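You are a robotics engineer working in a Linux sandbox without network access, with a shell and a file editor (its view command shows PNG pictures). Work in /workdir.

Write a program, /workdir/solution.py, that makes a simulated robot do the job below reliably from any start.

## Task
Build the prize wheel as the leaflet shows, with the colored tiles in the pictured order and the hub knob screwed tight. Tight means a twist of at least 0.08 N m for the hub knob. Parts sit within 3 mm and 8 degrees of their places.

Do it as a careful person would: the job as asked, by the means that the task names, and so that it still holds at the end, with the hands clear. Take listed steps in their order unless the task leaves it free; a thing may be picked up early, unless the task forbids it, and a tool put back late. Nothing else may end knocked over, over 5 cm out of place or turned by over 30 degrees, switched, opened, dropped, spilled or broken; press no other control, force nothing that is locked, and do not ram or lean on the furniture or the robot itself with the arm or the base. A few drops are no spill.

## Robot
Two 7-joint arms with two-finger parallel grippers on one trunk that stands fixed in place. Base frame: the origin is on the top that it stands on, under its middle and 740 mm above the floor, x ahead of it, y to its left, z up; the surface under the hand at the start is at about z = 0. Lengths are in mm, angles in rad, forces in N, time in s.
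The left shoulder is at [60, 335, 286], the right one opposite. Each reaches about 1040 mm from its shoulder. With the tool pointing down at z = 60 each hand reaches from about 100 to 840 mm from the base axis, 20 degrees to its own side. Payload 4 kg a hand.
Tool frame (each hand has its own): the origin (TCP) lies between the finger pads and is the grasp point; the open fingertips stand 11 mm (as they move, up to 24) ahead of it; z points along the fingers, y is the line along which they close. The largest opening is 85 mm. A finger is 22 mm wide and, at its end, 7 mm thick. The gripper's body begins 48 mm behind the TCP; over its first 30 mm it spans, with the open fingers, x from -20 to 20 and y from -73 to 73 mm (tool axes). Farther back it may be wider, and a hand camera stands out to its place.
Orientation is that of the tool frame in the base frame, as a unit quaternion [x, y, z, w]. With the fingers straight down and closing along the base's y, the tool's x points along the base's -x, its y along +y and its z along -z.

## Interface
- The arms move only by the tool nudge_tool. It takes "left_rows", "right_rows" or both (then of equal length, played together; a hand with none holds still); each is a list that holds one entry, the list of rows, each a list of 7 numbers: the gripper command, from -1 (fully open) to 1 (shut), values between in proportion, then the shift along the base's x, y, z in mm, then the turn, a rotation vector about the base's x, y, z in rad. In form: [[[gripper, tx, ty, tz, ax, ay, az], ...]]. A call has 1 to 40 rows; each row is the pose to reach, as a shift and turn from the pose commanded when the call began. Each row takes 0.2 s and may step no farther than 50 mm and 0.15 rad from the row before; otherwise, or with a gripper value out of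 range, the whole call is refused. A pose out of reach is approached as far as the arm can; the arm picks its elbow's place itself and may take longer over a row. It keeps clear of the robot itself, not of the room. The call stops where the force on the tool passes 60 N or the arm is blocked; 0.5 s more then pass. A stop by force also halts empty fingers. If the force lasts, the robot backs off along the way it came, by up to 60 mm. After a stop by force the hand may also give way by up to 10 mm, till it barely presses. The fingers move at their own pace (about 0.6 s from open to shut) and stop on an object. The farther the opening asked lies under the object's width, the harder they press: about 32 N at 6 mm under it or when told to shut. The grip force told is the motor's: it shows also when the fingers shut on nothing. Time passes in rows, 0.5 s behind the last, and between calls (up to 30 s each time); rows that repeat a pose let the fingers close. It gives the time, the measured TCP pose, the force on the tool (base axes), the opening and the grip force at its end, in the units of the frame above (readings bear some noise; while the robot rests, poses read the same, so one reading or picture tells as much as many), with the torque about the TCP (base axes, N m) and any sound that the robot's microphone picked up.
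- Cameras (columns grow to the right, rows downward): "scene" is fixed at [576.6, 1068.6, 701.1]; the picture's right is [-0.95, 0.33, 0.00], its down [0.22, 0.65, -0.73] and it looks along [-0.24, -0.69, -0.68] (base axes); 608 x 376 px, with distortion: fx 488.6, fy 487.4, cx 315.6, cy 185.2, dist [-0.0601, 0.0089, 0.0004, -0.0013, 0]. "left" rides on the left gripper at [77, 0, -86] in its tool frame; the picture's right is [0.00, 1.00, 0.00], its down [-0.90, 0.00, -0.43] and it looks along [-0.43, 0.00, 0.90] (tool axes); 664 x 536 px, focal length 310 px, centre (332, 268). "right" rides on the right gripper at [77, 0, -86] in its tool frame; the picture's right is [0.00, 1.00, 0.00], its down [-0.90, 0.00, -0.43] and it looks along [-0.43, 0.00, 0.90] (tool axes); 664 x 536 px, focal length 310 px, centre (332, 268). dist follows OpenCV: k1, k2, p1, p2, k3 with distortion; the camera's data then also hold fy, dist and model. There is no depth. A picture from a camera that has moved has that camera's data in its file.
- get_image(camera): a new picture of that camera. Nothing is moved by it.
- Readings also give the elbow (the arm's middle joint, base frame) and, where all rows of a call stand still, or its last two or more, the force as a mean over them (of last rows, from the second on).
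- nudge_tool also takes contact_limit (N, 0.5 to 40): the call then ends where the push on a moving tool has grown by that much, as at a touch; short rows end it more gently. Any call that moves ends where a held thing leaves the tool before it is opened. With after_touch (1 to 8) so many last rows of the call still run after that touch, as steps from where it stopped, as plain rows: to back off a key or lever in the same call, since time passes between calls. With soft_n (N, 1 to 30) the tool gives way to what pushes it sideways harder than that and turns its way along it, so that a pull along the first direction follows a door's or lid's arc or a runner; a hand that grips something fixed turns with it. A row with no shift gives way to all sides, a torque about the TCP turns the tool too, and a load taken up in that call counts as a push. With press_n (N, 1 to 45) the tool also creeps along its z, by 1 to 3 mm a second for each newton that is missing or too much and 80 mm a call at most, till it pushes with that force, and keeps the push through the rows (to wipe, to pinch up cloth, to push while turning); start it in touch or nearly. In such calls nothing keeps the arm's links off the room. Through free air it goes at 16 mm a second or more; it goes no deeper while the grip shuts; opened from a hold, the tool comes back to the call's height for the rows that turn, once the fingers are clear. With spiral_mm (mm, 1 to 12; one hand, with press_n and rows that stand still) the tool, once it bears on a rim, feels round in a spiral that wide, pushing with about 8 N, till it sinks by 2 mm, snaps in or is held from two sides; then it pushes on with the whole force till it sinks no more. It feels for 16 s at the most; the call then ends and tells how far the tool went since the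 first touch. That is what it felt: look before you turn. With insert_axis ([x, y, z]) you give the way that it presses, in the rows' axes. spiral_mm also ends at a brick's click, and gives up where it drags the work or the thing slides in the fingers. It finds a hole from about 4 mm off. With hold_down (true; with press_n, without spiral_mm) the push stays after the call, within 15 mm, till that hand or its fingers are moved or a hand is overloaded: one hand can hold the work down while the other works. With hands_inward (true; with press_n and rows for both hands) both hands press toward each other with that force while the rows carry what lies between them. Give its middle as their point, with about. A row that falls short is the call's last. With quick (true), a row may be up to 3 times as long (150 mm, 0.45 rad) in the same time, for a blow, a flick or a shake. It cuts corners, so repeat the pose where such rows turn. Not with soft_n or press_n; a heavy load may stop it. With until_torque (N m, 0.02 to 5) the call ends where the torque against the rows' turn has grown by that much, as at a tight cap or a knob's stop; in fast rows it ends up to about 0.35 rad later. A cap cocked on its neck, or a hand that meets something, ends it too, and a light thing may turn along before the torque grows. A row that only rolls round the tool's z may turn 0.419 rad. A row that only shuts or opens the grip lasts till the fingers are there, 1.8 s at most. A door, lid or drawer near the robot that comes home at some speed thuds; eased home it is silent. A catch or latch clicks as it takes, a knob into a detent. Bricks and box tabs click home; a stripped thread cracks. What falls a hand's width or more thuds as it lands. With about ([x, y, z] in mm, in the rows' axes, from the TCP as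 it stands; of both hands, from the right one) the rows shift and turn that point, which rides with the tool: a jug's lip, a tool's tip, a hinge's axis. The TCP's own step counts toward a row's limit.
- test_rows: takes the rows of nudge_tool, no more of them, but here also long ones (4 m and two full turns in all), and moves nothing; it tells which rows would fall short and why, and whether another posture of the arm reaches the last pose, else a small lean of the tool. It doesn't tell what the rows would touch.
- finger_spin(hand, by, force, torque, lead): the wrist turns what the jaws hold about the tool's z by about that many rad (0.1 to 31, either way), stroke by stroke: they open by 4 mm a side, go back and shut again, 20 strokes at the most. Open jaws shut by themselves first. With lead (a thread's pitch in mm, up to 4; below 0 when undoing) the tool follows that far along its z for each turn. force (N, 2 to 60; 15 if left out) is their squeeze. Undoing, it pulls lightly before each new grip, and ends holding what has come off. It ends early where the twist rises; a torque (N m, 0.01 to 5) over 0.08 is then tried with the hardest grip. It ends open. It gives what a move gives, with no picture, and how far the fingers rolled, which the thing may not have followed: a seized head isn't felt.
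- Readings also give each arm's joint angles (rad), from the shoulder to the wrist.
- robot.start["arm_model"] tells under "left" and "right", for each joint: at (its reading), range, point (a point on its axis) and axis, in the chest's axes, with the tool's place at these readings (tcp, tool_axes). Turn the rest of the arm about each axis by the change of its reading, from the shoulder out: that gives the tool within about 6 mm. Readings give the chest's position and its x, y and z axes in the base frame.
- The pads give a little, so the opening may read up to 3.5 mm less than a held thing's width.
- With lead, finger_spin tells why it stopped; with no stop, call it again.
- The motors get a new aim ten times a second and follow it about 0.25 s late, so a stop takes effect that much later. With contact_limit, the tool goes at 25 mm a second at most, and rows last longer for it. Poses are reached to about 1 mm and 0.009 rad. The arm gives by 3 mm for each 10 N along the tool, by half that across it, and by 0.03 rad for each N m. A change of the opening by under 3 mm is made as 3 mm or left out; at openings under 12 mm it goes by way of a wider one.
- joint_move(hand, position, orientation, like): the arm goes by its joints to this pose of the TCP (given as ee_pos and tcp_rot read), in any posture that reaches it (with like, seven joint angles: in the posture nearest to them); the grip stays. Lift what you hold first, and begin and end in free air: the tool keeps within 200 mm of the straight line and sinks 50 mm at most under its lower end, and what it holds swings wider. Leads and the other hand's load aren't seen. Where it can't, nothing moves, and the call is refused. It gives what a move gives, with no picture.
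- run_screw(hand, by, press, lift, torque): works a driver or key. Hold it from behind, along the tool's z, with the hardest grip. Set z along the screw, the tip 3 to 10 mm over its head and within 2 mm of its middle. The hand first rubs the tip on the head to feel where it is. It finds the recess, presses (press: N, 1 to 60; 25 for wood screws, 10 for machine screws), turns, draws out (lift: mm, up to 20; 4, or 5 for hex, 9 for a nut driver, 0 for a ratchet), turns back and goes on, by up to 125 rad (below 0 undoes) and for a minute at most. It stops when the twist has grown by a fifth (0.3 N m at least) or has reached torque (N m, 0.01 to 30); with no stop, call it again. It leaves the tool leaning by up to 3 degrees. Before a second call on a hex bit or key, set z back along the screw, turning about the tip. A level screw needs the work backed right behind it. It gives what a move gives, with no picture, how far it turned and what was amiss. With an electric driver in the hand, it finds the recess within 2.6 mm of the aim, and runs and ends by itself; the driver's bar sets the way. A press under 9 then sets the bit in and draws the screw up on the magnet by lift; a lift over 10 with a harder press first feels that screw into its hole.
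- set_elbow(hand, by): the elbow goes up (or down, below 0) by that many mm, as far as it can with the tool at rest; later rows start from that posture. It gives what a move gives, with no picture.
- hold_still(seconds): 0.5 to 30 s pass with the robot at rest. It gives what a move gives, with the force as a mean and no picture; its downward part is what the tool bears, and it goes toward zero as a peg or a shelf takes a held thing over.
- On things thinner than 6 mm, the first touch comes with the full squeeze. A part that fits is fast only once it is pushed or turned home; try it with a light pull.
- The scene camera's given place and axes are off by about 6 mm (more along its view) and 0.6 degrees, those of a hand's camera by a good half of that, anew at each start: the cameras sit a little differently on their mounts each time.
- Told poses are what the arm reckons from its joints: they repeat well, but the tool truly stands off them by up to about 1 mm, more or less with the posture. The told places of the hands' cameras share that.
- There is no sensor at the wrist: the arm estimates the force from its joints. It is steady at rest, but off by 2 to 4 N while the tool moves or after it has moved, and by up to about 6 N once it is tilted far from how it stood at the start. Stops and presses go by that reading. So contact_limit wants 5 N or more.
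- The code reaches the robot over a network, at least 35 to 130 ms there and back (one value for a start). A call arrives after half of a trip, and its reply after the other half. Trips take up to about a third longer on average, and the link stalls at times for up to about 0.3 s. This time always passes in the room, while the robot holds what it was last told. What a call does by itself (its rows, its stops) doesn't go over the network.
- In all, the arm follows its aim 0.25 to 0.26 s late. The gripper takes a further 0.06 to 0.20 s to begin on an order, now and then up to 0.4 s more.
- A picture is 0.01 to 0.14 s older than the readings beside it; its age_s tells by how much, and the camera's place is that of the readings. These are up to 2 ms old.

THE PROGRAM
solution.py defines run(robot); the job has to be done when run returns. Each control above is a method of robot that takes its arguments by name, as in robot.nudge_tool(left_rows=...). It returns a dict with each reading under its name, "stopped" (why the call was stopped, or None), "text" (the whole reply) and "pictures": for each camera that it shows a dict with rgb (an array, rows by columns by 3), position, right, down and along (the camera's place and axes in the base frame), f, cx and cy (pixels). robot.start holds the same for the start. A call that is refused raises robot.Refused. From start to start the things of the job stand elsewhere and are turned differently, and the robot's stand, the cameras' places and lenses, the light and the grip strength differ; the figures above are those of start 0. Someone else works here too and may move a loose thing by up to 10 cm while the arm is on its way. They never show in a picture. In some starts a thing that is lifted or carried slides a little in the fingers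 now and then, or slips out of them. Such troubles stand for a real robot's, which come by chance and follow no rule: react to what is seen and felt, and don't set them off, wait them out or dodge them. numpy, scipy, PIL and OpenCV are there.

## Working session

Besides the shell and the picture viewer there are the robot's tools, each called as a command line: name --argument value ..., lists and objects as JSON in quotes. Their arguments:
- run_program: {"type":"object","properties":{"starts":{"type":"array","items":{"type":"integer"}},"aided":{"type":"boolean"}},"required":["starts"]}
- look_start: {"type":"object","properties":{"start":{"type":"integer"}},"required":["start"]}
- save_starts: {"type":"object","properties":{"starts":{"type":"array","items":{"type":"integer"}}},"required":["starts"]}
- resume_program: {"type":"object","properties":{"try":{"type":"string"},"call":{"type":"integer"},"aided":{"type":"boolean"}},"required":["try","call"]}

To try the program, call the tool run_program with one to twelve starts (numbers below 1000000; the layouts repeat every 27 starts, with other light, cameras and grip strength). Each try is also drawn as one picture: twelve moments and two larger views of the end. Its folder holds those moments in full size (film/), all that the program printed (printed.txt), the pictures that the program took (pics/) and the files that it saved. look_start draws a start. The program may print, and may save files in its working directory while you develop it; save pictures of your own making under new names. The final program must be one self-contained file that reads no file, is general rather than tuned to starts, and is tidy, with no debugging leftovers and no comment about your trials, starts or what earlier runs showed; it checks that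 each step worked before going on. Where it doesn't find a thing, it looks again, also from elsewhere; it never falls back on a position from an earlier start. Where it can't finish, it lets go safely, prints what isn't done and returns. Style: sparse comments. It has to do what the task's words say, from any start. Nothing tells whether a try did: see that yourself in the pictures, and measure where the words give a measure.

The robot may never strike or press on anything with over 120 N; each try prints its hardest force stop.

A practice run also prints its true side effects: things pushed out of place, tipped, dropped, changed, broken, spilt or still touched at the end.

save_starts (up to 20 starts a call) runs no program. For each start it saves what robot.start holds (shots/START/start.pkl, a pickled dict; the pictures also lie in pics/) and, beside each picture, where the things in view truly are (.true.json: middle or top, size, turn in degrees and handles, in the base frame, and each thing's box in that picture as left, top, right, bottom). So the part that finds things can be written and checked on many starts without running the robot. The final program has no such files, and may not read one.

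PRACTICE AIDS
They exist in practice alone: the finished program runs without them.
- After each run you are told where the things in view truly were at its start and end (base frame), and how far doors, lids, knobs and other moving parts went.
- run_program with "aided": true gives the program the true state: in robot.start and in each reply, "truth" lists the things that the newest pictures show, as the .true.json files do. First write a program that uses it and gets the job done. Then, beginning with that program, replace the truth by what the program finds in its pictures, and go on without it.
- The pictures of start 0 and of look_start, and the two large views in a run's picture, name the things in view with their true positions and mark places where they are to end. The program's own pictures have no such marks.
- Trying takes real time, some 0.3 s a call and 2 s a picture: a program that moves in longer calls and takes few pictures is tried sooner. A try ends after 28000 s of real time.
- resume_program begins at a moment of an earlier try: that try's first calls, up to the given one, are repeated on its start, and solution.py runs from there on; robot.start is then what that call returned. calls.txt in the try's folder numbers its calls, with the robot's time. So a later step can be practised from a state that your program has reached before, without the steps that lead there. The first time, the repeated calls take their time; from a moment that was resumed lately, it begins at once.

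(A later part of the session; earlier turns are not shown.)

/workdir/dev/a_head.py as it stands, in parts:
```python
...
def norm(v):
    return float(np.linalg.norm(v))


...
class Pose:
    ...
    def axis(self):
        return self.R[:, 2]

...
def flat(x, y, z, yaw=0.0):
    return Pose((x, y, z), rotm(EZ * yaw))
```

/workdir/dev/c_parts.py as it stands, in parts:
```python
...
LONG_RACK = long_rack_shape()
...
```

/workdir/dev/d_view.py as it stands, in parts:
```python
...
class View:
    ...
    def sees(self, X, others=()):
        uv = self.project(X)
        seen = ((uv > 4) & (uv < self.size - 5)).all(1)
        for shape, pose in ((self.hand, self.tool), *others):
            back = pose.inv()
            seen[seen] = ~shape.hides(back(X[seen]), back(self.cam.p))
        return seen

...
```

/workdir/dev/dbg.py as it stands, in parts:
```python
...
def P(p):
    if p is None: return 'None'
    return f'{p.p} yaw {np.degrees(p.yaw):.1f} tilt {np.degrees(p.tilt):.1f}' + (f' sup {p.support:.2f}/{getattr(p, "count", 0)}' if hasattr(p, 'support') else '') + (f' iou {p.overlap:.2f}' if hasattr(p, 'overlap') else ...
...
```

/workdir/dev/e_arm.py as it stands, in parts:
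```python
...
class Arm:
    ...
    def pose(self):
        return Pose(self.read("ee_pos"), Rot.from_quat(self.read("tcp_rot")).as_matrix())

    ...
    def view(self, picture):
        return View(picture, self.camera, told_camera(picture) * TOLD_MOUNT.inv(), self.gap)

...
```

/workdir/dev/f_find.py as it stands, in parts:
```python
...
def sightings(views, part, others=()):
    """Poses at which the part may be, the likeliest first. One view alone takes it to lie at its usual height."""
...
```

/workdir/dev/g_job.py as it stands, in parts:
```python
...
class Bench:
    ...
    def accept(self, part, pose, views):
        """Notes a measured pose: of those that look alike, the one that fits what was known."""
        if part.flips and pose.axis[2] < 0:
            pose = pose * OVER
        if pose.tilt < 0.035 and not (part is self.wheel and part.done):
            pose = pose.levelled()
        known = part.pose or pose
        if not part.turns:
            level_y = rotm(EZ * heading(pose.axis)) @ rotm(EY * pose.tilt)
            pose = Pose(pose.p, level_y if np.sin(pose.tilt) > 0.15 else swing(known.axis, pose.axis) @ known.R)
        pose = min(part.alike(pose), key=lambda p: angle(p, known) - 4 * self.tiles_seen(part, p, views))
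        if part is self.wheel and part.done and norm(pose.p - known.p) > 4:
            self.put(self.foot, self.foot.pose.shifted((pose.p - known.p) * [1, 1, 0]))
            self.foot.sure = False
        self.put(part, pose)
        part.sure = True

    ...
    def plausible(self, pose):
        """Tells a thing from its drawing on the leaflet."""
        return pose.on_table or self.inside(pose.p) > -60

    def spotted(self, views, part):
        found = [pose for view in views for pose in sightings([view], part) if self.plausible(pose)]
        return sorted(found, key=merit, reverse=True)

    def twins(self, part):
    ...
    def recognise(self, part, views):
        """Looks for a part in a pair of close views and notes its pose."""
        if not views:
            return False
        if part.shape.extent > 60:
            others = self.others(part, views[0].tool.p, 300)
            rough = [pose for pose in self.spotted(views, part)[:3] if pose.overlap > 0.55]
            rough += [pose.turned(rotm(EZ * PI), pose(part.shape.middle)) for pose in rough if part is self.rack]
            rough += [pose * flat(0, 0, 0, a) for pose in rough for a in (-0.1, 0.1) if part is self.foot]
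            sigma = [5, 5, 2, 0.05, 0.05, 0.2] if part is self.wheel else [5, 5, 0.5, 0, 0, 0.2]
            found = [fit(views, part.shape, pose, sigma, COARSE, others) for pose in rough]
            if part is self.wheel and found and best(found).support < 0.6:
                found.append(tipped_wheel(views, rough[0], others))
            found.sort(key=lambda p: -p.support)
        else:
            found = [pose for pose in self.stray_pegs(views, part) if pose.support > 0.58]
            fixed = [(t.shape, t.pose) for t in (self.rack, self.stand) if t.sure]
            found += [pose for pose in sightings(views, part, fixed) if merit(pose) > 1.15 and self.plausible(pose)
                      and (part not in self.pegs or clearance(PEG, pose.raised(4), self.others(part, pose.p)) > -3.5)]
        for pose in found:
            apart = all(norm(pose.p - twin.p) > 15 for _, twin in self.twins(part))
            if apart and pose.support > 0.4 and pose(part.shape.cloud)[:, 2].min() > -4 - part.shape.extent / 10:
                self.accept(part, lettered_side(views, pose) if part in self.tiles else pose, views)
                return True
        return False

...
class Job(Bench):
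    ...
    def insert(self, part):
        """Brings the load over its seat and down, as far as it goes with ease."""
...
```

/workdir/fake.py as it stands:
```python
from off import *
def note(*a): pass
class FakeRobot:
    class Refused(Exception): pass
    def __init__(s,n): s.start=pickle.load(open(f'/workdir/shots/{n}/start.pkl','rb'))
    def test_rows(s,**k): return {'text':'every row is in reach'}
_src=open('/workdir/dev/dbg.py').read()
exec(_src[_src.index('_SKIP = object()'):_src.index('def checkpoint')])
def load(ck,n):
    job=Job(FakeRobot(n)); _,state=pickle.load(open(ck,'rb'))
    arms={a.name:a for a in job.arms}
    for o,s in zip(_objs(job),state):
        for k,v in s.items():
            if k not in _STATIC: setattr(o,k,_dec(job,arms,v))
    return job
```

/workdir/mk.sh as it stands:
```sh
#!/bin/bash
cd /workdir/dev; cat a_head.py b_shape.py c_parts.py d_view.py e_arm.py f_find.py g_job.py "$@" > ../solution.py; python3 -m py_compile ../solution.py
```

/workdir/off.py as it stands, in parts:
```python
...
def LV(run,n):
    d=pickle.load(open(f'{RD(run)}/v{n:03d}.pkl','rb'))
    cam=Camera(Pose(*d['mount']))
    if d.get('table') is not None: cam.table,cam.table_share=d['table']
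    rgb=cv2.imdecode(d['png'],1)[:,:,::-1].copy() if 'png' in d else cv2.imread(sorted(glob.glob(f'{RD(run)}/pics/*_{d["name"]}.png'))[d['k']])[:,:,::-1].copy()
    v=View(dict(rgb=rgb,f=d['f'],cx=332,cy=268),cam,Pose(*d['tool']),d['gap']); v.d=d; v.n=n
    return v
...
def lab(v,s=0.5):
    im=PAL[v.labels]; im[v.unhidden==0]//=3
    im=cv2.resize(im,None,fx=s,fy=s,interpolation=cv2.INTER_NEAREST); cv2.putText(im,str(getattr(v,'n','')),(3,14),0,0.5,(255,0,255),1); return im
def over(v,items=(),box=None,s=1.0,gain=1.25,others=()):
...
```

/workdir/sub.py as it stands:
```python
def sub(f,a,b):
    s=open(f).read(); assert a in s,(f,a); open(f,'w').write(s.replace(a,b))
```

```bash
cd /workdir; sed -n '/CHECKPOINT.*washer/,$p' runs/047_start133/log.txt | grep -v "unreachable\|out of reach" | cut -c1-150 | head -70
```

```text
[957 v233] CHECKPOINT 752 washer
[961 v235] recognise washer True [390.87 627.94  18.2 ] yaw -134.6 tilt 0.0
[961 v235] plan washer 0.04 [ 0.    0.   20.37] yaw 90.0 tilt 180.0 26
[965 v236] confirm washer [390.99 627.62  17.87] yaw -134.6 tilt 0.0 sup 0.86/148 0.86
[966 v237] confirm washer [390.91 627.62  17.56] yaw -134.6 tilt 0.0 sup 0.83/290 0.83
[970 v238] taken washer [391.58 627.65  17.43] yaw -134.4 tilt 0.2 sup 0.81/125 [0.11 0.08 0.51]
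[975 v239] held washer 0.71 0.75 [-0.08 -0.16  0.32] [-0.03 -0.63  0.  ] [-0.02  0.01  0.  ]
[975 v239] confirm wheel [419.61 318.48  25.12] yaw -155.9 tilt 0.2 sup 0.87/465 0.86
[976 v240] held washer 0.70 0.70 [ 0.02 -0.17  0.14] [-0.03  0.33 -0.  ] [-0.01 -0.   -0.  ]
[976 v240] confirm wheel [419.55 318.68  24.69] yaw -155.9 tilt 0.2 sup 0.86/409 0.86
[982 v240] touch washer [ 0.36 -0.04  1.22] [0.3, -2.0, 2.5]
[983 v240] press washer 7 [ 0.36 -0.14  1.02] [-0.7, -1.6, 6.9]
[983 v241] held washer 0.60 0.61 [ 0.13 -0.18 -0.16] [-0.   -0.44 -0.  ] [-0.   -0.05 -0.  ]
[983 v241] in washer True [-0.14  0.09  1.15] yaw -0.0 tilt 0.1
[989 v243] confirm wheel [419.66 318.38  24.6 ] yaw -156.0 tilt 0.2 sup 0.86/990 0.85
[989 v243] inspect washer 0.73 0.91 [0.06 0.18 0.76] 0.48
[989 v243] CHECKPOINT 782 knob
[989 v243] plan knob 27.66 [ 13.96   0.   -21.22] yaw 0.0 tilt 50.0 17.80
[1002 v244] confirm knob [307.74 527.82  20.55] yaw 67.1 tilt 179.9 sup 0.96/178 0.96
[1003 v245] confirm knob [307.37 527.62  20.23] yaw 67.1 tilt 179.8 sup 0.83/356 0.94
[1007 v246] taken knob [307.72 527.37  20.41] yaw 67.4 tilt 179.9 sup 0.44/129 [ 2.11 -0.18  2.67]
[1015 v247] held knob 0.72 0.74 [-0.11  0.15 -0.28] [-0.98  0.56 -1.05] [-0.2   0.02 -0.25]
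[1025 v247]     left nudge_tool {} F [1.4, -1.4, -0.1] gap 85.20 ['heard: thud, thud']
[1027 v249] recognise knob False [323.   525.39  28.1 ] yaw 88.5 tilt 80.1
[1033 v251] recognise knob False [323.   525.39  28.1 ] yaw 88.5 tilt 80.1
[1111 v272] TROUBLE the knob is not to be seen
[1126 v274] confirm wheel [419.93 318.34  24.74] yaw -155.9 tilt 0.3 sup 0.79/1029 0.81
[1126 v274] plan wheel 0.27 [ 0.    0.   36.23] yaw -60.0 tilt 180.0 34
[1127 v275] confirm wheel [420.23 318.29  25.1 ] yaw -156.2 tilt 0.3 sup 0.83/487 0.83
[1128 v276] confirm wheel [419.94 318.16  25.11] yaw -156.1 tilt 0.3 sup 0.76/892 0.81
[1135 v277] taken wheel [419.69 318.14  24.95] yaw -156.0 tilt 0.2 sup 0.47/274 [0.39 0.07 0.11]
[1147 v279] confirm wheel [377.5  242.96  24.33] yaw -147.8 tilt 0.3 sup 0.74/1080 0.74
[1154 v281] recognise knob False [323.   525.39  28.1 ] yaw 88.5 tilt 80.1
[1158 v283] recognise knob False [323.   525.39  28.1 ] yaw 88.5 tilt 80.1
[1238 v304] TROUBLE the knob is not to be seen
[1244 v306] confirm wheel [377.05 243.6   23.93] yaw -147.8 tilt 0.3 sup 0.64/1024 0.79
[1244 v306] plan wheel 0.79 [ 0.    0.   36.23] yaw -0.0 tilt 180.0 34
[1250 v307] confirm wheel [377.68 242.94  24.74] yaw -147.8 tilt 0.1 sup 0.82/498 0.82
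[1251 v308] confirm wheel [376.92 242.91  24.64] yaw -147.8 tilt 0.1 sup 0.62/925 0.81
[1258 v309] taken wheel [377.31 243.5   24.57] yaw -147.7 tilt 0.1 sup 0.85/278 [-0.09 -0.01  0.32]
[1270 v311] confirm wheel [416.62 312.83  24.57] yaw -148.0 tilt 0.1 sup 0.81/1040 0.85
[1283 v313] recognise knob False [323.   525.39  28.1 ] yaw 88.5 tilt 80.1
[1294 v315] recognise knob False [323.   525.39  28.1 ] yaw 88.5 tilt 80.1
[1377 v336] TROUBLE the knob is not to be seen
[1392 v338] confirm wheel [416.71 312.84  24.67] yaw -148.0 tilt 0.3 sup 0.81/1034 0.81
[1392 v338] plan wheel 0.31 [ 0.    0.   36.23] yaw 180.0 tilt 180.0 34
[1396 v339] confirm wheel [416.31 312.05  24.36] yaw -148.0 tilt 0.2 sup 0.89/460 0.88
[1398 v340] confirm wheel [415.95 312.42  24.49] yaw -148.0 tilt 0.3 sup 0.69/899 0.83
[1404 v341] taken wheel [416.53 312.21  24.52] yaw -148.0 tilt 0.2 sup 0.81/279 [ 0.58 -0.04 -0.68]
[1416 v343] confirm wheel [374.75 237.76  24.88] yaw -147.8 tilt 0.4 sup 0.79/1050 0.82
[1420 v345] recognise knob False [323.   525.39  28.1 ] yaw 88.5 tilt 80.1
[1425 v347] recognise knob False [323.   525.39  28.1 ] yaw 88.5 tilt 80.1
[1501 v368] TROUBLE the knob is not to be seen
[1506 v370] confirm wheel [374.35 238.27  24.59] yaw -147.9 tilt 0.3 sup 0.77/1030 0.79
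[1506 v370] plan wheel 0.65 [ 0.    0.   36.23] yaw -0.0 tilt 180.0 34
[1511 v371] confirm wheel [374.52 237.92  24.7 ] yaw -147.9 tilt 0.1 sup 0.84/503 0.84
[1512 v372] confirm wheel [374.49 237.93  24.71] yaw -147.9 tilt 0.1 sup 0.83/931 0.83
[1516 v373] taken wheel [374.9  237.89  24.61] yaw -147.8 tilt 0.0 sup 0.85/286 [-0.02  0.02  0.38]
[1525 v373] TROUBLE the knob is not to be seen
```

```bash
cd /workdir; for s in 112 126 119 116 133; do echo == $s; grep "TROUBLE\|joint_move\|tamp\|False" runs/047_start$s/log.txt | grep -v "out of reach" | cut -c1-110 | head -14; grep -c touch runs/047_start$s/log.txt; done
```

```text
== 112
[164 v29] tamp bearing 12 [-0.19 -0.3  39.94] [-2.8, -1.3, 12.2]
[167 v29] tamp bearing 18 [ 0.11 -0.4  39.64] [-3.9, -1.1, 17.6]
[169 v29] tamp bearing 24 [ 0.21 -0.3  36.84] [-5.2, -0.2, 23.9]
[172 v29] tamp bearing 30 [ 0.01 -0.5  26.04] [-4.5, -1.2, 23.4]
[174 v29] tamp bearing 30 [ 0.11 -0.3  15.94] [-4.6, -1.5, 23.5]
[176 v29] tamp bearing 30 [ 0.21 -0.1   5.04] [-4.5, -0.5, 23.9]
[178 v29] tamp bearing 30 [ 0.11 -0.2   0.54] [-5.7, -0.2, 31.5]
[450 v94] TROUBLE the orange tile slipped out
[673 v156] TROUBLE the washer is not where it was
18
== 126
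[137 v16] recognise yellow tile False [149.5  153.38   6.49] yaw 142.0 tilt 0.0 sup 0.82/203 iou 0.82
[188 v28] tamp bearing 12 [ 0.39  0.12 39.59] [-0.9, -0.9, 10.3]
[190 v28] tamp bearing 18 [ 0.39  0.12 39.39] [-2.6, -0.9, 18.0]
[193 v28] tamp bearing 24 [ 0.49  0.02 37.59] [-3.4, -0.7, 22.0]
[195 v28] tamp bearing 30 [ 0.49 -0.28 34.39] [-5.2, -0.4, 27.8]
[197 v28] tamp bearing 36 [ 0.59 -0.28 21.99] [-4.2, 0.3, 28.7]
[199 v28] tamp bearing 36 [ 0.29 -0.28 10.49] [-4.5, 0.2, 29.3]
[202 v28] tamp bearing 36 [ 0.39 -0.28  0.09] [-5.6, -0.1, 31.2]
[204 v28] tamp bearing 36 [ 0.39 -0.38 -0.01] [-5.2, 0.0, 35.0]
19
== 119
[164 v32] tamp bearing 12 [ 0.82 -0.21 38.14] [-2.1, -0.3, 11.3]
[166 v32] tamp bearing 18 [ 0.92 -0.21 30.44] [-3.5, 0.8, 13.4]
[168 v32] tamp bearing 18 [ 1.12  0.09 22.64] [-2.1, -0.9, 13.1]
[171 v32] tamp bearing 18 [ 1.02 -0.41 16.24] [-2.4, -0.5, 13.0]
[173 v32] tamp bearing 18 [ 1.22 -0.11  7.74] [-3.6, 0.7, 13.7]
[175 v32] tamp bearing 18 [ 0.92 -0.11  0.64] [-2.0, -0.6, 14.3]
[177 v32] tamp bearing 18 [ 1.02 -0.11  0.54] [-2.6, -0.7, 17.4]
[322 v67] TROUBLE there is no way to bring the yellow tile to its place
[324 v67] TROUBLE there is no way to bring the yellow tile to its place
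18
== 116
[178 v30] tamp bearing 12 [ 0.82  0.06 41.67] [-1.2, -0.7, 11.7]
[181 v30] tamp bearing 18 [ 1.12 -0.04 40.07] [-2.6, -1.4, 16.7]
[183 v30] tamp bearing 24 [ 1.22  0.26 39.47] [-3.4, -1.7, 24.0]
[185 v30] tamp bearing 30 [ 1.82  0.06 35.57] [-4.7, -1.2, 29.1]
[187 v30] tamp bearing 36 [ 1.82  0.16 23.87] [-5.4, -1.3, 28.6]
[189 v30] tamp bearing 36 [ 1.72  0.16 12.67] [-3.5, -2.1, 29.4]
[192 v30] tamp bearing 36 [1.72 0.26 1.77] [-4.3, -0.2, 29.8]
[194 v30] tamp bearing 36 [1.72 0.06 0.57] [-5.1, -0.4, 35.6]
[685 v156] tamp washer 12 [ 1.1  -0.02  0.52] [-2.5, -1.7, 11.7]
21
== 133
[93 v11] recognise washer False [307.47 710.03  16.98] yaw -134.6 tilt 0.0
[185 v31] tamp bearing 12 [ 0.49 -0.31 39.41] [-0.5, 0.0, 11.8]
[187 v31] tamp bearing 18 [ 0.99 -0.31 34.41] [-1.2, -2.2, 14.6]
[189 v31] tamp bearing 18 [ 0.79 -0.61 30.11] [-1.8, -0.9, 15.4]
[191 v31] tamp bearing 24 [ 0.79 -0.51 16.01] [-2.1, -1.5, 15.4]
[193 v31] tamp bearing 24 [ 0.59 -0.21  2.31] [-0.8, -1.9, 16.4]
[195 v31] tamp bearing 24 [ 0.89 -0.31  0.21] [-1.2, -1.2, 23.9]
[468 v102] TROUBLE the peg is not where it was
[472 v104] recognise peg False [368.92 832.05  26.98] yaw -134.6 tilt 0.0
[477 v106] recognise peg False [368.92 832.05  26.98] yaw -134.6 tilt 0.0
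[484 v108] recognise peg False [368.92 832.05  26.98] yaw -134.6 tilt 0.0
[484 v108] recognise peg False [368.92 832.05  26.98] yaw -134.6 tilt 0.0
[533 v120] TROUBLE the peg is not where it was
[538 v122] recognise peg False [340.82 803.58  26.98] yaw -134.6 tilt 0.0
19
```

```bash
cd /workdir; head -24 runs/047_start133/log.txt | cut -c1-130;  sed -n '/CHECKPOINT.*peg/,/CHECKPOINT.*washer/p' runs/047_start133/log.txt | grep "recognise\|TROUBLE" | cut -c1-110 | head -30
```

```text
[20 v3] recognise wheel True [578.12 492.5   -6.21] yaw 46.0 tilt 0.0
[20 v3] calibrated [ 77.84   1.37 -91.31] yaw 90.0 tilt 25.6 sup 0.91/0
[20 v3] confirm wheel [575.9  492.54  -0.39] yaw 45.9 tilt 0.2 sup 0.92/2234 0.93
[53 v7] recognise rack True [298.66 760.89  -0.02] yaw -134.6 tilt 0.0
[79 v9] recognise stand True [199.21 409.13  -0.4 ] yaw 45.2 tilt 0.0
[79 v9]     unreachable [322.03 646.03 135.  ] yaw -159.2 tilt 180.0 [-0.56  0.09 -0.41  2.47  0.07  0.59  2.88] [-0.88  0.46  0. 
[93 v11] recognise washer False [307.47 710.03  16.98] yaw -134.6 tilt 0.0
[93 v11] recognise bearing True [425.14 664.8   17.7 ] yaw -134.6 tilt 0.0
[93 v11] recognise knob True [308.22 527.86  19.34] yaw 67.1 tilt 180.0
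[99 v12]     left set_elbow {'hand': 'left', 'by': 300} F [0.8, 1.3, -0.2] gap 85.20 ['left hand out of reach, approached as far a
[99 v13] recognise post True [231.34 440.79  43.07] yaw 45.8 tilt 0.0
[99 v13] recognise pointer True [163.07 384.86  21.97] yaw -133.2 tilt 0.0
[114 v15] recognise pink tile True [276.58 133.93   6.48] yaw 136.3 tilt 0.0
[114 v15] recognise green tile True [197.72 198.44   6.53] yaw 129.0 tilt 0.0
[129 v17] recognise blue tile True [159.33 265.4    6.71] yaw 129.0 tilt 0.0
[129 v17]     unreachable [ 79.52 123.29 135.  ] yaw 110.9 tilt 180.0 [ 0.63  0.06  0.36  2.5  -0.04  0.59 -2.69] [1.47 0.08 0.   
[139 v19] recognise yellow tile True [131.05 124.34   6.61] yaw 133.8 tilt 0.0
[139 v19] recognise orange tile True [ 29.78 194.31   6.42] yaw 152.0 tilt 0.0
[144 v21] recognise purple tile True [257.19  -5.91   6.09] yaw 161.5 tilt 0.0
[149 v23] recognise foot True [419.2  317.87  -0.48] yaw -155.2 tilt 0.0
[149 v23] CHECKPOINT 84 bearing
[149 v23] plan bearing 0.05 [ 0.    0.   21.48] yaw 90.0 tilt 180.0 22
[153 v24] confirm bearing [425.3  664.99  17.93] yaw -134.6 tilt 0.0 sup 0.74/267 0.74
[154 v25] confirm bearing [425.31 664.76  18.61] yaw -134.6 tilt 0.0 sup 0.76/526 0.72
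[468 v102] TROUBLE the peg is not where it was
[472 v104] recognise peg False [368.92 832.05  26.98] yaw -134.6 tilt 0.0
[477 v106] recognise peg False [368.92 832.05  26.98] yaw -134.6 tilt 0.0
[484 v108] recognise peg False [368.92 832.05  26.98] yaw -134.6 tilt 0.0
[484 v108] recognise peg False [368.92 832.05  26.98] yaw -134.6 tilt 0.0
[498 v111] recognise peg True [328.29 505.51  27.63] yaw -134.6 tilt 0.0
[533 v120] TROUBLE the peg is not where it was
[538 v122] recognise peg False [340.82 803.58  26.98] yaw -134.6 tilt 0.0
[543 v124] recognise peg False [340.82 803.58  26.98] yaw -134.6 tilt 0.0
[549 v126] recognise peg False [340.82 803.58  26.98] yaw -134.6 tilt 0.0
[564 v129] recognise peg True [357.03 533.82  26.81] yaw -134.6 tilt 0.0
[600 v138] TROUBLE the peg is not where it was
[605 v140] recognise peg True [413.9  573.88  16.81] yaw 158.2 tilt 103.2
[614 v141] TROUBLE the peg is not where it was
[618 v143] recognise peg True [385.03 563.87  26.58] yaw -120.2 tilt 3.0
[654 v152] TROUBLE the peg is not where it was
[659 v154] recognise peg False [284.61 746.66  26.98] yaw -134.6 tilt 0.0
[664 v156] recognise peg False [284.61 746.66  26.98] yaw -134.6 tilt 0.0
[671 v158] recognise peg False [284.61 746.66  26.98] yaw -134.6 tilt 0.0
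[677 v160] recognise peg True [395.75 223.15  31.81] yaw -136.3 tilt 44.4
[677 v160] TROUBLE the peg can't be taken up
[698 v162] recognise peg False [395.75 223.15  31.81] yaw -136.3 tilt 44.4
[707 v164] recognise peg False [395.75 223.15  31.81] yaw -136.3 tilt 44.4
[714 v166] recognise peg False [395.75 223.15  31.81] yaw -136.3 tilt 44.4
[719 v168] recognise peg False [395.75 223.15  31.81] yaw -136.3 tilt 44.4
[734 v171] recognise peg True [440.59 619.2   26.26] yaw -128.6 tilt 3.1
[800 v190] recognise peg True [538.6  423.83   3.97] yaw 154.4 tilt 86.5
[838 v199] TROUBLE the peg is not where it was
[842 v201] recognise peg False [256.51 718.19  26.98] yaw -134.6 tilt 0.0
[849 v203] recognise peg False [256.51 718.19  26.98] yaw -134.6 tilt 0.0
```

View /workdir/runs/047_start133/film.png

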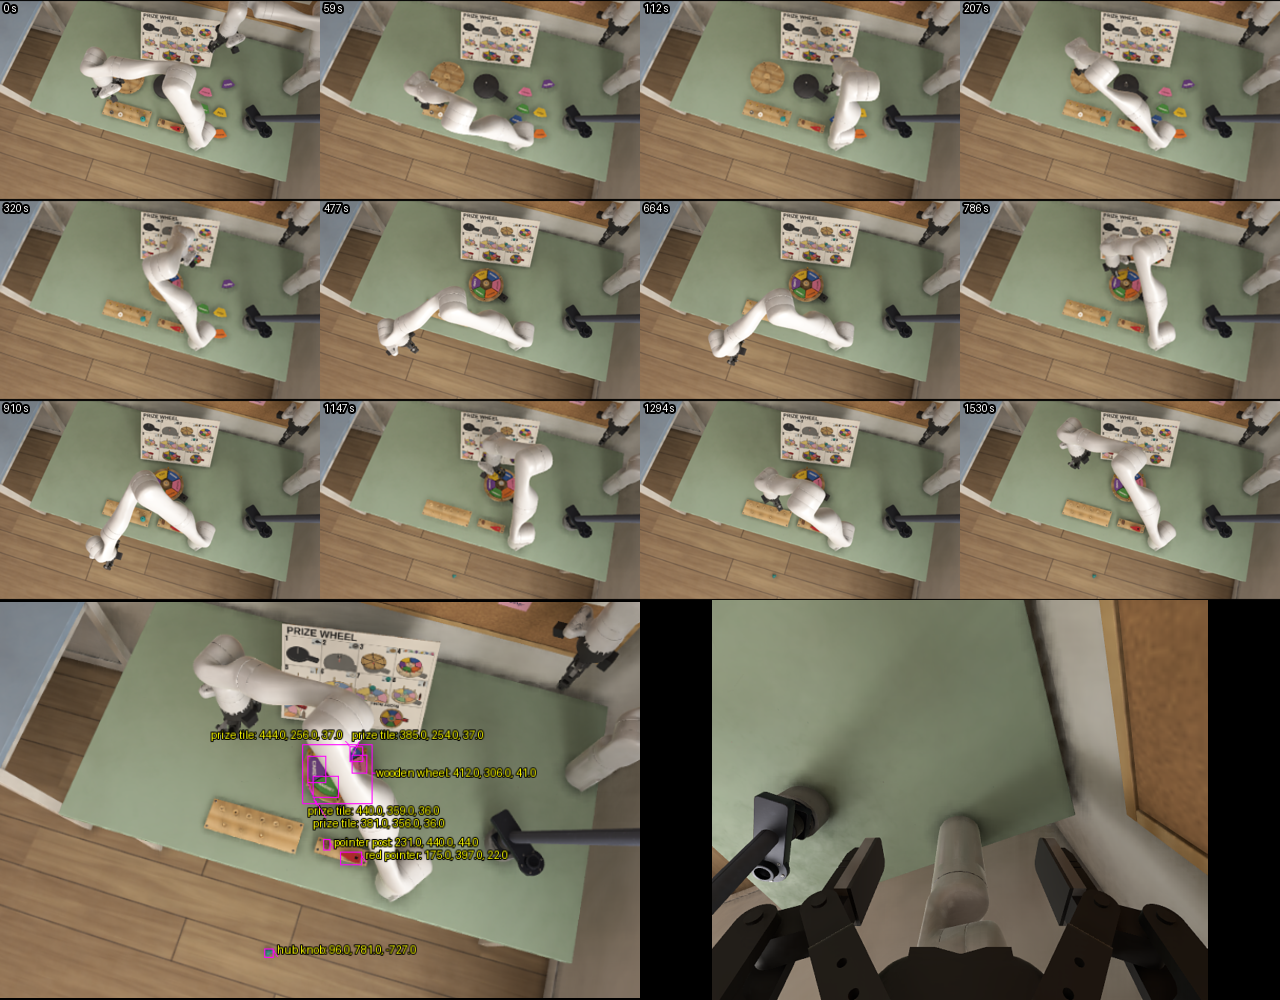

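```bash
cd /workdir; cat > t6.py <<'E'
from fake import *
run='047_start133'; ims=[]
job=Job(FakeRobot(27))
for n in (4,5,6,7):
    v=LV(run,n); print(n,v.tool.p,[(a,p) for a,p,R in v.d['things'] if a=='rack'])
    f=sightings([v],job.rack); print([(P(p),p.on_table) for p in f])
    ims+=[over(v,[(LONG_RACK,p) for p in f],s=0.55),lab(v,0.55)]
cv2.imwrite('v/a.png',np.vstack([np.hstack(ims[i:i+4]) for i in (0,4)]))
E
python3 t6.py; ls runs/047_start133/pics | grep png | head -12
```

```text
4 [418.11 322.86 344.83] []
[('[398.69 576.54  -0.05] yaw 45.4 tilt 0.0 sup 0.77/618 iou 0.87', np.True_), ('[ 61.22 438.04  -0.  ] yaw 92.6 tilt 0.0 sup 0.13/599 iou 0.73', np.True_), ('[516.83  73.59   0.01] yaw -103.1 tilt 0.0 sup 0.30/598 iou 0.53', np.True_), ('[598.43 506.36  -0.  ] yaw 47.3 tilt 0.0 sup 0.21/400 iou 0.58', np.True_), ('[229.95 755.38   0.01] yaw 43.9 tilt 0.0 sup 0.34/564 iou 0.41', np.True_), ('[393.21 291.58   0.01] yaw 14.2 tilt 0.0 sup 0.09/618 iou 0.53', np.True_)]
5 [288.81 143.64 345.33] []
[('[397.93 574.59  -0.04] yaw 45.1 tilt 0.0 sup 0.80/554 iou 0.90', np.True_), ('[-190.89  279.81    0.  ] yaw -134.9 tilt 0.0 sup 0.86/70 iou 0.45', np.True_), ('[564.14 527.48   0.  ] yaw 94.4 tilt 0.0 sup 0.34/200 iou 0.72', np.True_), ('[562.24 141.54  -0.01] yaw 53.9 tilt 0.0 sup 0.52/132 iou 0.50', np.True_), ('[ 81.54 440.21   0.  ] yaw 75.8 tilt 0.0 sup 0.15/559 iou 0.61', np.True_), ('[-152.29  -16.8     0.01] yaw -166.9 tilt 0.0 sup 0.16/629 iou 0.54', np.True_), ('[397.71 325.62   0.  ] yaw -151.3 tilt 0.0 sup 0.11/604 iou 0.53', np.True_)]
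6 [349.31 536.33 134.94] [('rack', array([399.12, 577.2 ,  -0.14]))]
[('[399.35 576.93   0.07] yaw 45.2 tilt 0.0 sup 0.69/617 iou 0.91', np.True_), ('[197.26 669.96  -0.  ] yaw -134.9 tilt 0.0 sup 0.37/136 iou 0.68', np.True_), ('[190.62 371.53   0.01] yaw 58.1 tilt 0.0 sup 0.21/380 iou 0.49', np.True_)]
7 [431.56 637.91 134.44] [('rack', array([399.12, 577.2 ,  -0.14]))]
[('[399.72 576.17  -0.36] yaw 45.1 tilt 0.0 sup 0.58/617 iou 0.91', np.True_), ('[282.84 763.27   0.  ] yaw -134.5 tilt 0.0 sup 0.43/131 iou 0.78', np.True_)]
000_left.png
000_right.png
000_scene.png
004_left.png
007_left.png
009_left.png
010_scene.png
011_scene.png
014_left.png
018_left.png
023_left.png
026_left.png
```

View /workdir/v/a.png

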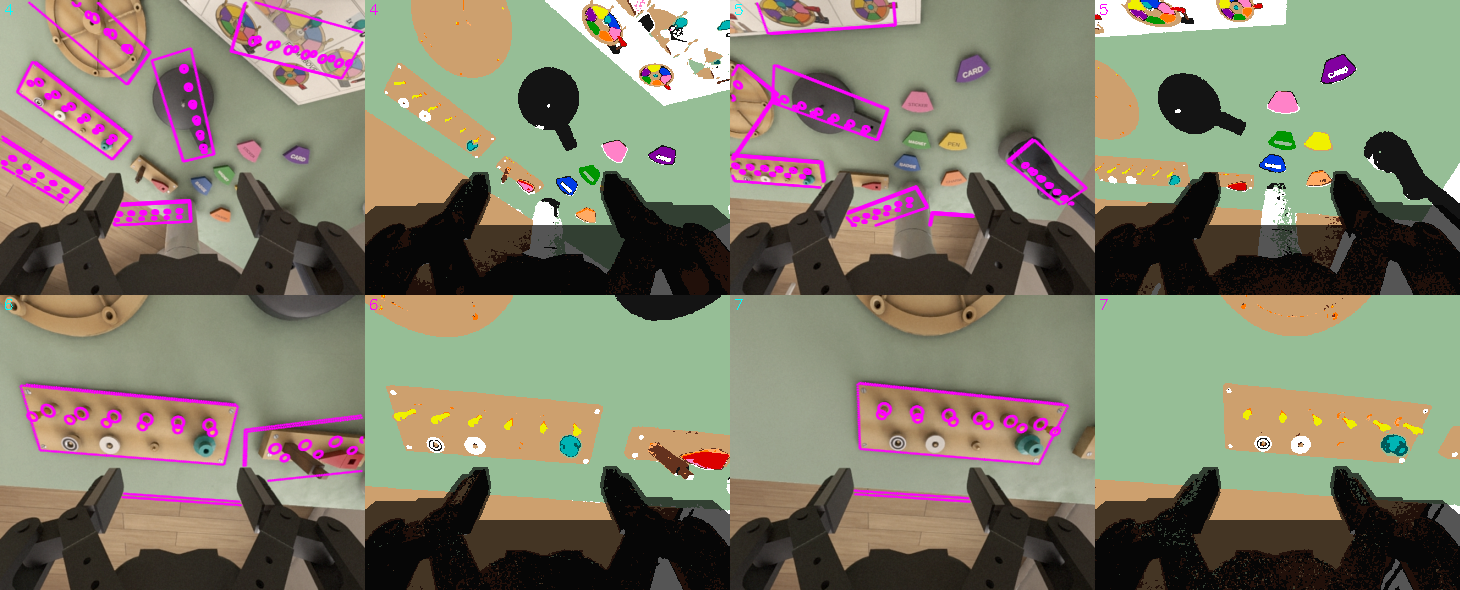

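```bash
cd /workdir; cat > /tmp/e.py <<'E'
import sys; sys.path.insert(0,'/workdir')
from sub import sub
C,D,A,G=('dev/%s.py'%n for n in ('c_parts','d_view','e_arm','g_job'))
sub(G, '''        found = [pose for view in views for pose in sightings([view], part) if self.plausible(pose)]
''', '''        found = [pose for view in views for pose in sightings([view], part)
                 if self.plausible(pose) and view.sees(pose(part.shape.cloud)).mean() > 0.55]
''')
sub(G, "found.sort(key=lambda p: -p.support)", "found.sort(key=lambda p: -p.support * p.count)")
E
python3 /tmp/e.py; ./mk.sh dbg.py; sed -n '/CHECKPOINT.*yellow/,/CHECKPOINT.*purple/p' runs/047_start119/log.txt | cut -c1-150; sed -n '/CHECKPOINT.*washer/,/CHECKPOINT.*knob/p' runs/047_start112/log.txt | cut -c1-130 | grep -v "confirm wheel"
```

```text
[307 v64] CHECKPOINT 223 yellow tile
[307 v64] plan yellow tile 13.99 [ 0.    3.8  22.99] yaw 90.0 tilt 155.0 49
[315 v65] confirm yellow tile [143.82 134.73   5.97] yaw 119.8 tilt 0.1 sup 0.84/172 0.83
[316 v66] confirm yellow tile [144.64 134.9    5.69] yaw 119.3 tilt 0.1 sup 0.67/350 0.74
[321 v67] taken yellow tile [144.43 135.14   5.77] yaw 119.6 tilt 0.3 sup 0.65/149 [ 0.13  0.18 -0.6 ]
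[322 v67]     unreachable [448.89 395.34  59.09] yaw 108.0 tilt 156.9 [ 1.31  0.6  -0.5   2.44  0.96  0.75 -0.05] [-0.48  0.64  0.    2.03 -0.68  0.66
[322 v67] TROUBLE there is no way to bring the yellow tile to its place
[324 v67]     unreachable [448.89 395.34  59.09] yaw 108.0 tilt 156.9 [ 1.16  0.37 -0.65  2.36  0.68  0.94  0.28] [-0.48  0.64  0.    2.03 -0.68  0.66
[324 v67] TROUBLE there is no way to bring the yellow tile to its place
[330 v68] held yellow tile 0.59 0.92 [-0.86  0.25  0.42] [0.22 0.3  0.1 ] [ 0.05 -0.06 -0.11]
[341 v70] recognise yellow tile True [358.47 127.94   6.65] yaw -149.6 tilt 0.0
[341 v70] plan yellow tile 5.31 [ 0.    0.   20.92] yaw 90.0 tilt 180.0 49
[343 v71] confirm yellow tile [358.58 127.99   6.4 ] yaw -149.5 tilt 0.1 sup 0.93/176 0.93
[344 v72] confirm yellow tile [358.54 128.23   5.94] yaw -149.6 tilt 0.1 sup 0.91/347 0.90
[349 v73] taken yellow tile [357.96 128.12   5.97] yaw -149.3 tilt 0.1 sup 0.79/140 [-0.16  0.43 -0.07]
[358 v74] held yellow tile 0.96 0.99 [ 0.11 -0.02 -0.54] [0.03 1.17 0.01] [0.13 0.21 0.12]
[358 v74] confirm wheel [393.25 374.45  25.36] yaw -131.9 tilt 1.8 sup 0.89/407 0.89
[359 v75] held yellow tile 1.00 1.00 [ 0.05 -0.01 -0.1 ] [ 0.01  0.02 -0.  ] [ 0.02 -0.    0.  ]
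[359 v75] confirm wheel [393.36 374.72  25.09] yaw -131.9 tilt 1.8 sup 0.86/382 0.86
[363 v75] touch yellow tile [ 0.29 -0.72 -0.69] [1.0, 0.4, 0.3]
[364 v75] press yellow tile 7 [ 0.39 -0.72 -1.29] [-1.0, 0.1, 6.9]
[364 v76] held yellow tile 0.98 0.99 [ 0.73 -0.15 -0.19] [ 0.01 -1.24 -0.06] [-0.   -0.03 -0.  ]
[364 v76] in yellow tile True [-0.47 -0.11 -1.28] yaw 0.1 tilt 1.3
[371 v78] confirm wheel [393.47 374.23  25.16] yaw -131.6 tilt 1.6 sup 0.88/1167 0.87
[371 v78] inspect yellow tile 1.00 0.99 [-0.53 -0.27 -0.3 ] 1.08
[371 v78] CHECKPOINT 277 purple tile
[662 v154] CHECKPOINT 494 washer
[662 v154] plan washer 16.97 [-18.45 -10.65   7.75] yaw 30.0 tilt 110.0 26
[671 v155] confirm washer [399.8  616.12  20.35] yaw -5.4 tilt 90.0 sup 0.84/151 0.84
[673 v156] confirm washer [399.91 615.97  20.4 ] yaw -5.0 tilt 90.2 sup 0.85/298 0.89
[673 v156] TROUBLE the washer is not where it was
[675 v156] plan washer 18.34 [-21.64   0.     3.26] yaw -0.0 tilt 120.0 26
[686 v157] confirm washer [399.4  615.78  20.4 ] yaw -94.3 tilt 89.8 sup 0.89/104 0.89
[688 v158] confirm washer [399.42 615.7   20.37] yaw -94.3 tilt 90.0 sup 0.89/186 0.90
[691 v159] taken washer [399.48 615.74  20.41] yaw 27.7 tilt 90.1 sup 0.86/36 [-0.13  0.12  0.25]
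[698 v160] held washer 0.73 0.75 [-0.04 -0.12 -0.17] [ 0.01 -1.41  0.01] [ 0.01 -0.01  0.01]
[709 v162] recognise washer True [551.74 547.94   2.03] yaw -29.8 tilt 0.0
[709 v162] plan washer 2.94 [ 0.    0.   22.67] yaw -0.0 tilt 180.0 26
[711 v163] confirm washer [551.39 547.98   1.81] yaw -29.8 tilt 0.0 sup 0.82/148 0.82
[713 v164] confirm washer [551.61 547.95   2.26] yaw -29.8 tilt 0.0 sup 0.85/291 0.89
[717 v165] taken washer [551.44 547.76   2.28] yaw -29.5 tilt 0.2 sup 0.66/112 [0.32 0.04 0.07]
[722 v166] held washer 0.83 0.83 [-0.01  0.   -0.08] [ 0.   -0.27 -0.  ] [ 0.   -0.02 -0.  ]
[724 v167] held washer 0.79 0.79 [-0.01 -0.   -0.1 ] [ 0.   -0.27  0.  ] [ 0.01 -0.02  0.  ]
[729 v167] touch washer [ 0.23 -0.33  0.04] [-0.8, -0.8, 0.6]
[731 v167] press washer 7 [ 0.53 -0.33  0.04] [-2.2, -0.9, 8.1]
[731 v168] held washer 0.62 0.67 [ 0.    0.01 -0.61] [-0.01 -2.49 -0.  ] [-0.01 -0.04 -0.  ]
[731 v168] in washer True [0.19 0.09 0.43] yaw 0.1 tilt 0.1
[737 v170] inspect washer 0.85 0.88 [ 0.11 -0.03  0.04] 0.32
[737 v170] CHECKPOINT 548 knob
```

```bash
cd /workdir; cat > t11.py <<'E'
from fake import *
from multiprocessing import Pool
def one(d):
    run=d[5:]; out=[]
    job=Job(FakeRobot(27))
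    last=sorted(glob.glob(d+'/v0[2-3]*.pkl'))
    if not last: return ''
    th={a:Pose(p,R) for a,p,R in LV(run,24).d['things']}
    if run=='047_start133': th['rack']=flat(399.3,577,0,0.79)
    for n in range(1,12):
        v=LV(run,n)
        for part in (job.rack,job.stand,job.foot,job.wheel):
            for p in sightings([v],part):
                if p.overlap>0.55 and p.support>0.33 and norm(p.p-th[part.name].p)>25:
                    s=v.sees(p(part.shape.cloud)).mean()
                    if s>0.4 and p.overlap>0.65: out.append(f'{run} v{n} {part.name} {p.p[:2].round()} iou {p.overlap:.2f} sup {p.support:.2f}/{p.count} seen {s:.2f} on {p.on_table}')
    return '\n'.join(out)
with Pool(2) as p: print('\n'.join(filter(None,p.map(one,sorted(glob.glob('runs/047*')+glob.glob('runs/034*')+glob.glob('runs/046*'))))))
E
time python3 t11.py | awk '{k=$3 int(substr($4,2)/100)} c[k]++<4'
```

```text
034_start101 v3 rack [371. 547.] iou 0.69 sup 0.50/328 seen 0.52 on True
034_start101 v9 stand [304. 727.] iou 0.66 sup 0.39/238 seen 0.78 on True
034_start105 v2 stand [362. 534.] iou 0.79 sup 0.45/165 seen 0.50 on True
034_start105 v2 stand [436. 620.] iou 0.66 sup 0.39/228 seen 0.69 on True
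034_start105 v3 rack [371. 548.] iou 0.68 sup 0.49/358 seen 0.55 on True
034_start105 v8 stand [363. 536.] iou 0.91 sup 0.54/202 seen 0.65 on True
034_start84 v3 stand [409. 589.] iou 0.82 sup 0.36/166 seen 0.52 on True
034_start87 v2 stand [434. 627.] iou 0.71 sup 0.34/167 seen 0.56 on True
034_start87 v3 rack [360. 594.] iou 0.65 sup 0.60/238 seen 0.44 on True
034_start92 v2 stand [436. 622.] iou 0.73 sup 0.53/165 seen 0.57 on True
034_start92 v3 stand [386. 576.] iou 0.81 sup 0.54/205 seen 0.68 on True
034_start99 v3 rack [381. 611.] iou 0.67 sup 0.44/235 seen 0.43 on True
046_start112 v6 foot [387. 353.] iou 0.91 sup 0.77/231 seen 0.44 on True
046_start129 v1 rack [696. 300.] iou 0.82 sup 0.44/250 seen 0.46 on True
047_start116 v6 stand [ 76. 491.] iou 0.71 sup 0.42/252 seen 0.87 on True
047_start133 v5 stand [-117.  293.] iou 0.89 sup 0.36/202 seen 0.78 on True
real	4m21.439s
user	7m27.111s
sys	0m4.279s
```

```bash
cd /workdir; python3 - <<'E'
from sub import sub
sub('dev/g_job.py','if part.flips and pose.axis[2] < 0:','if part.flips and pose.axis[2] < -0.1:')
E
./mk.sh dbg.py; df -h /workdir | tail -1
```

```text
/dev/vda        252G  8.7G   73G  11% /
```

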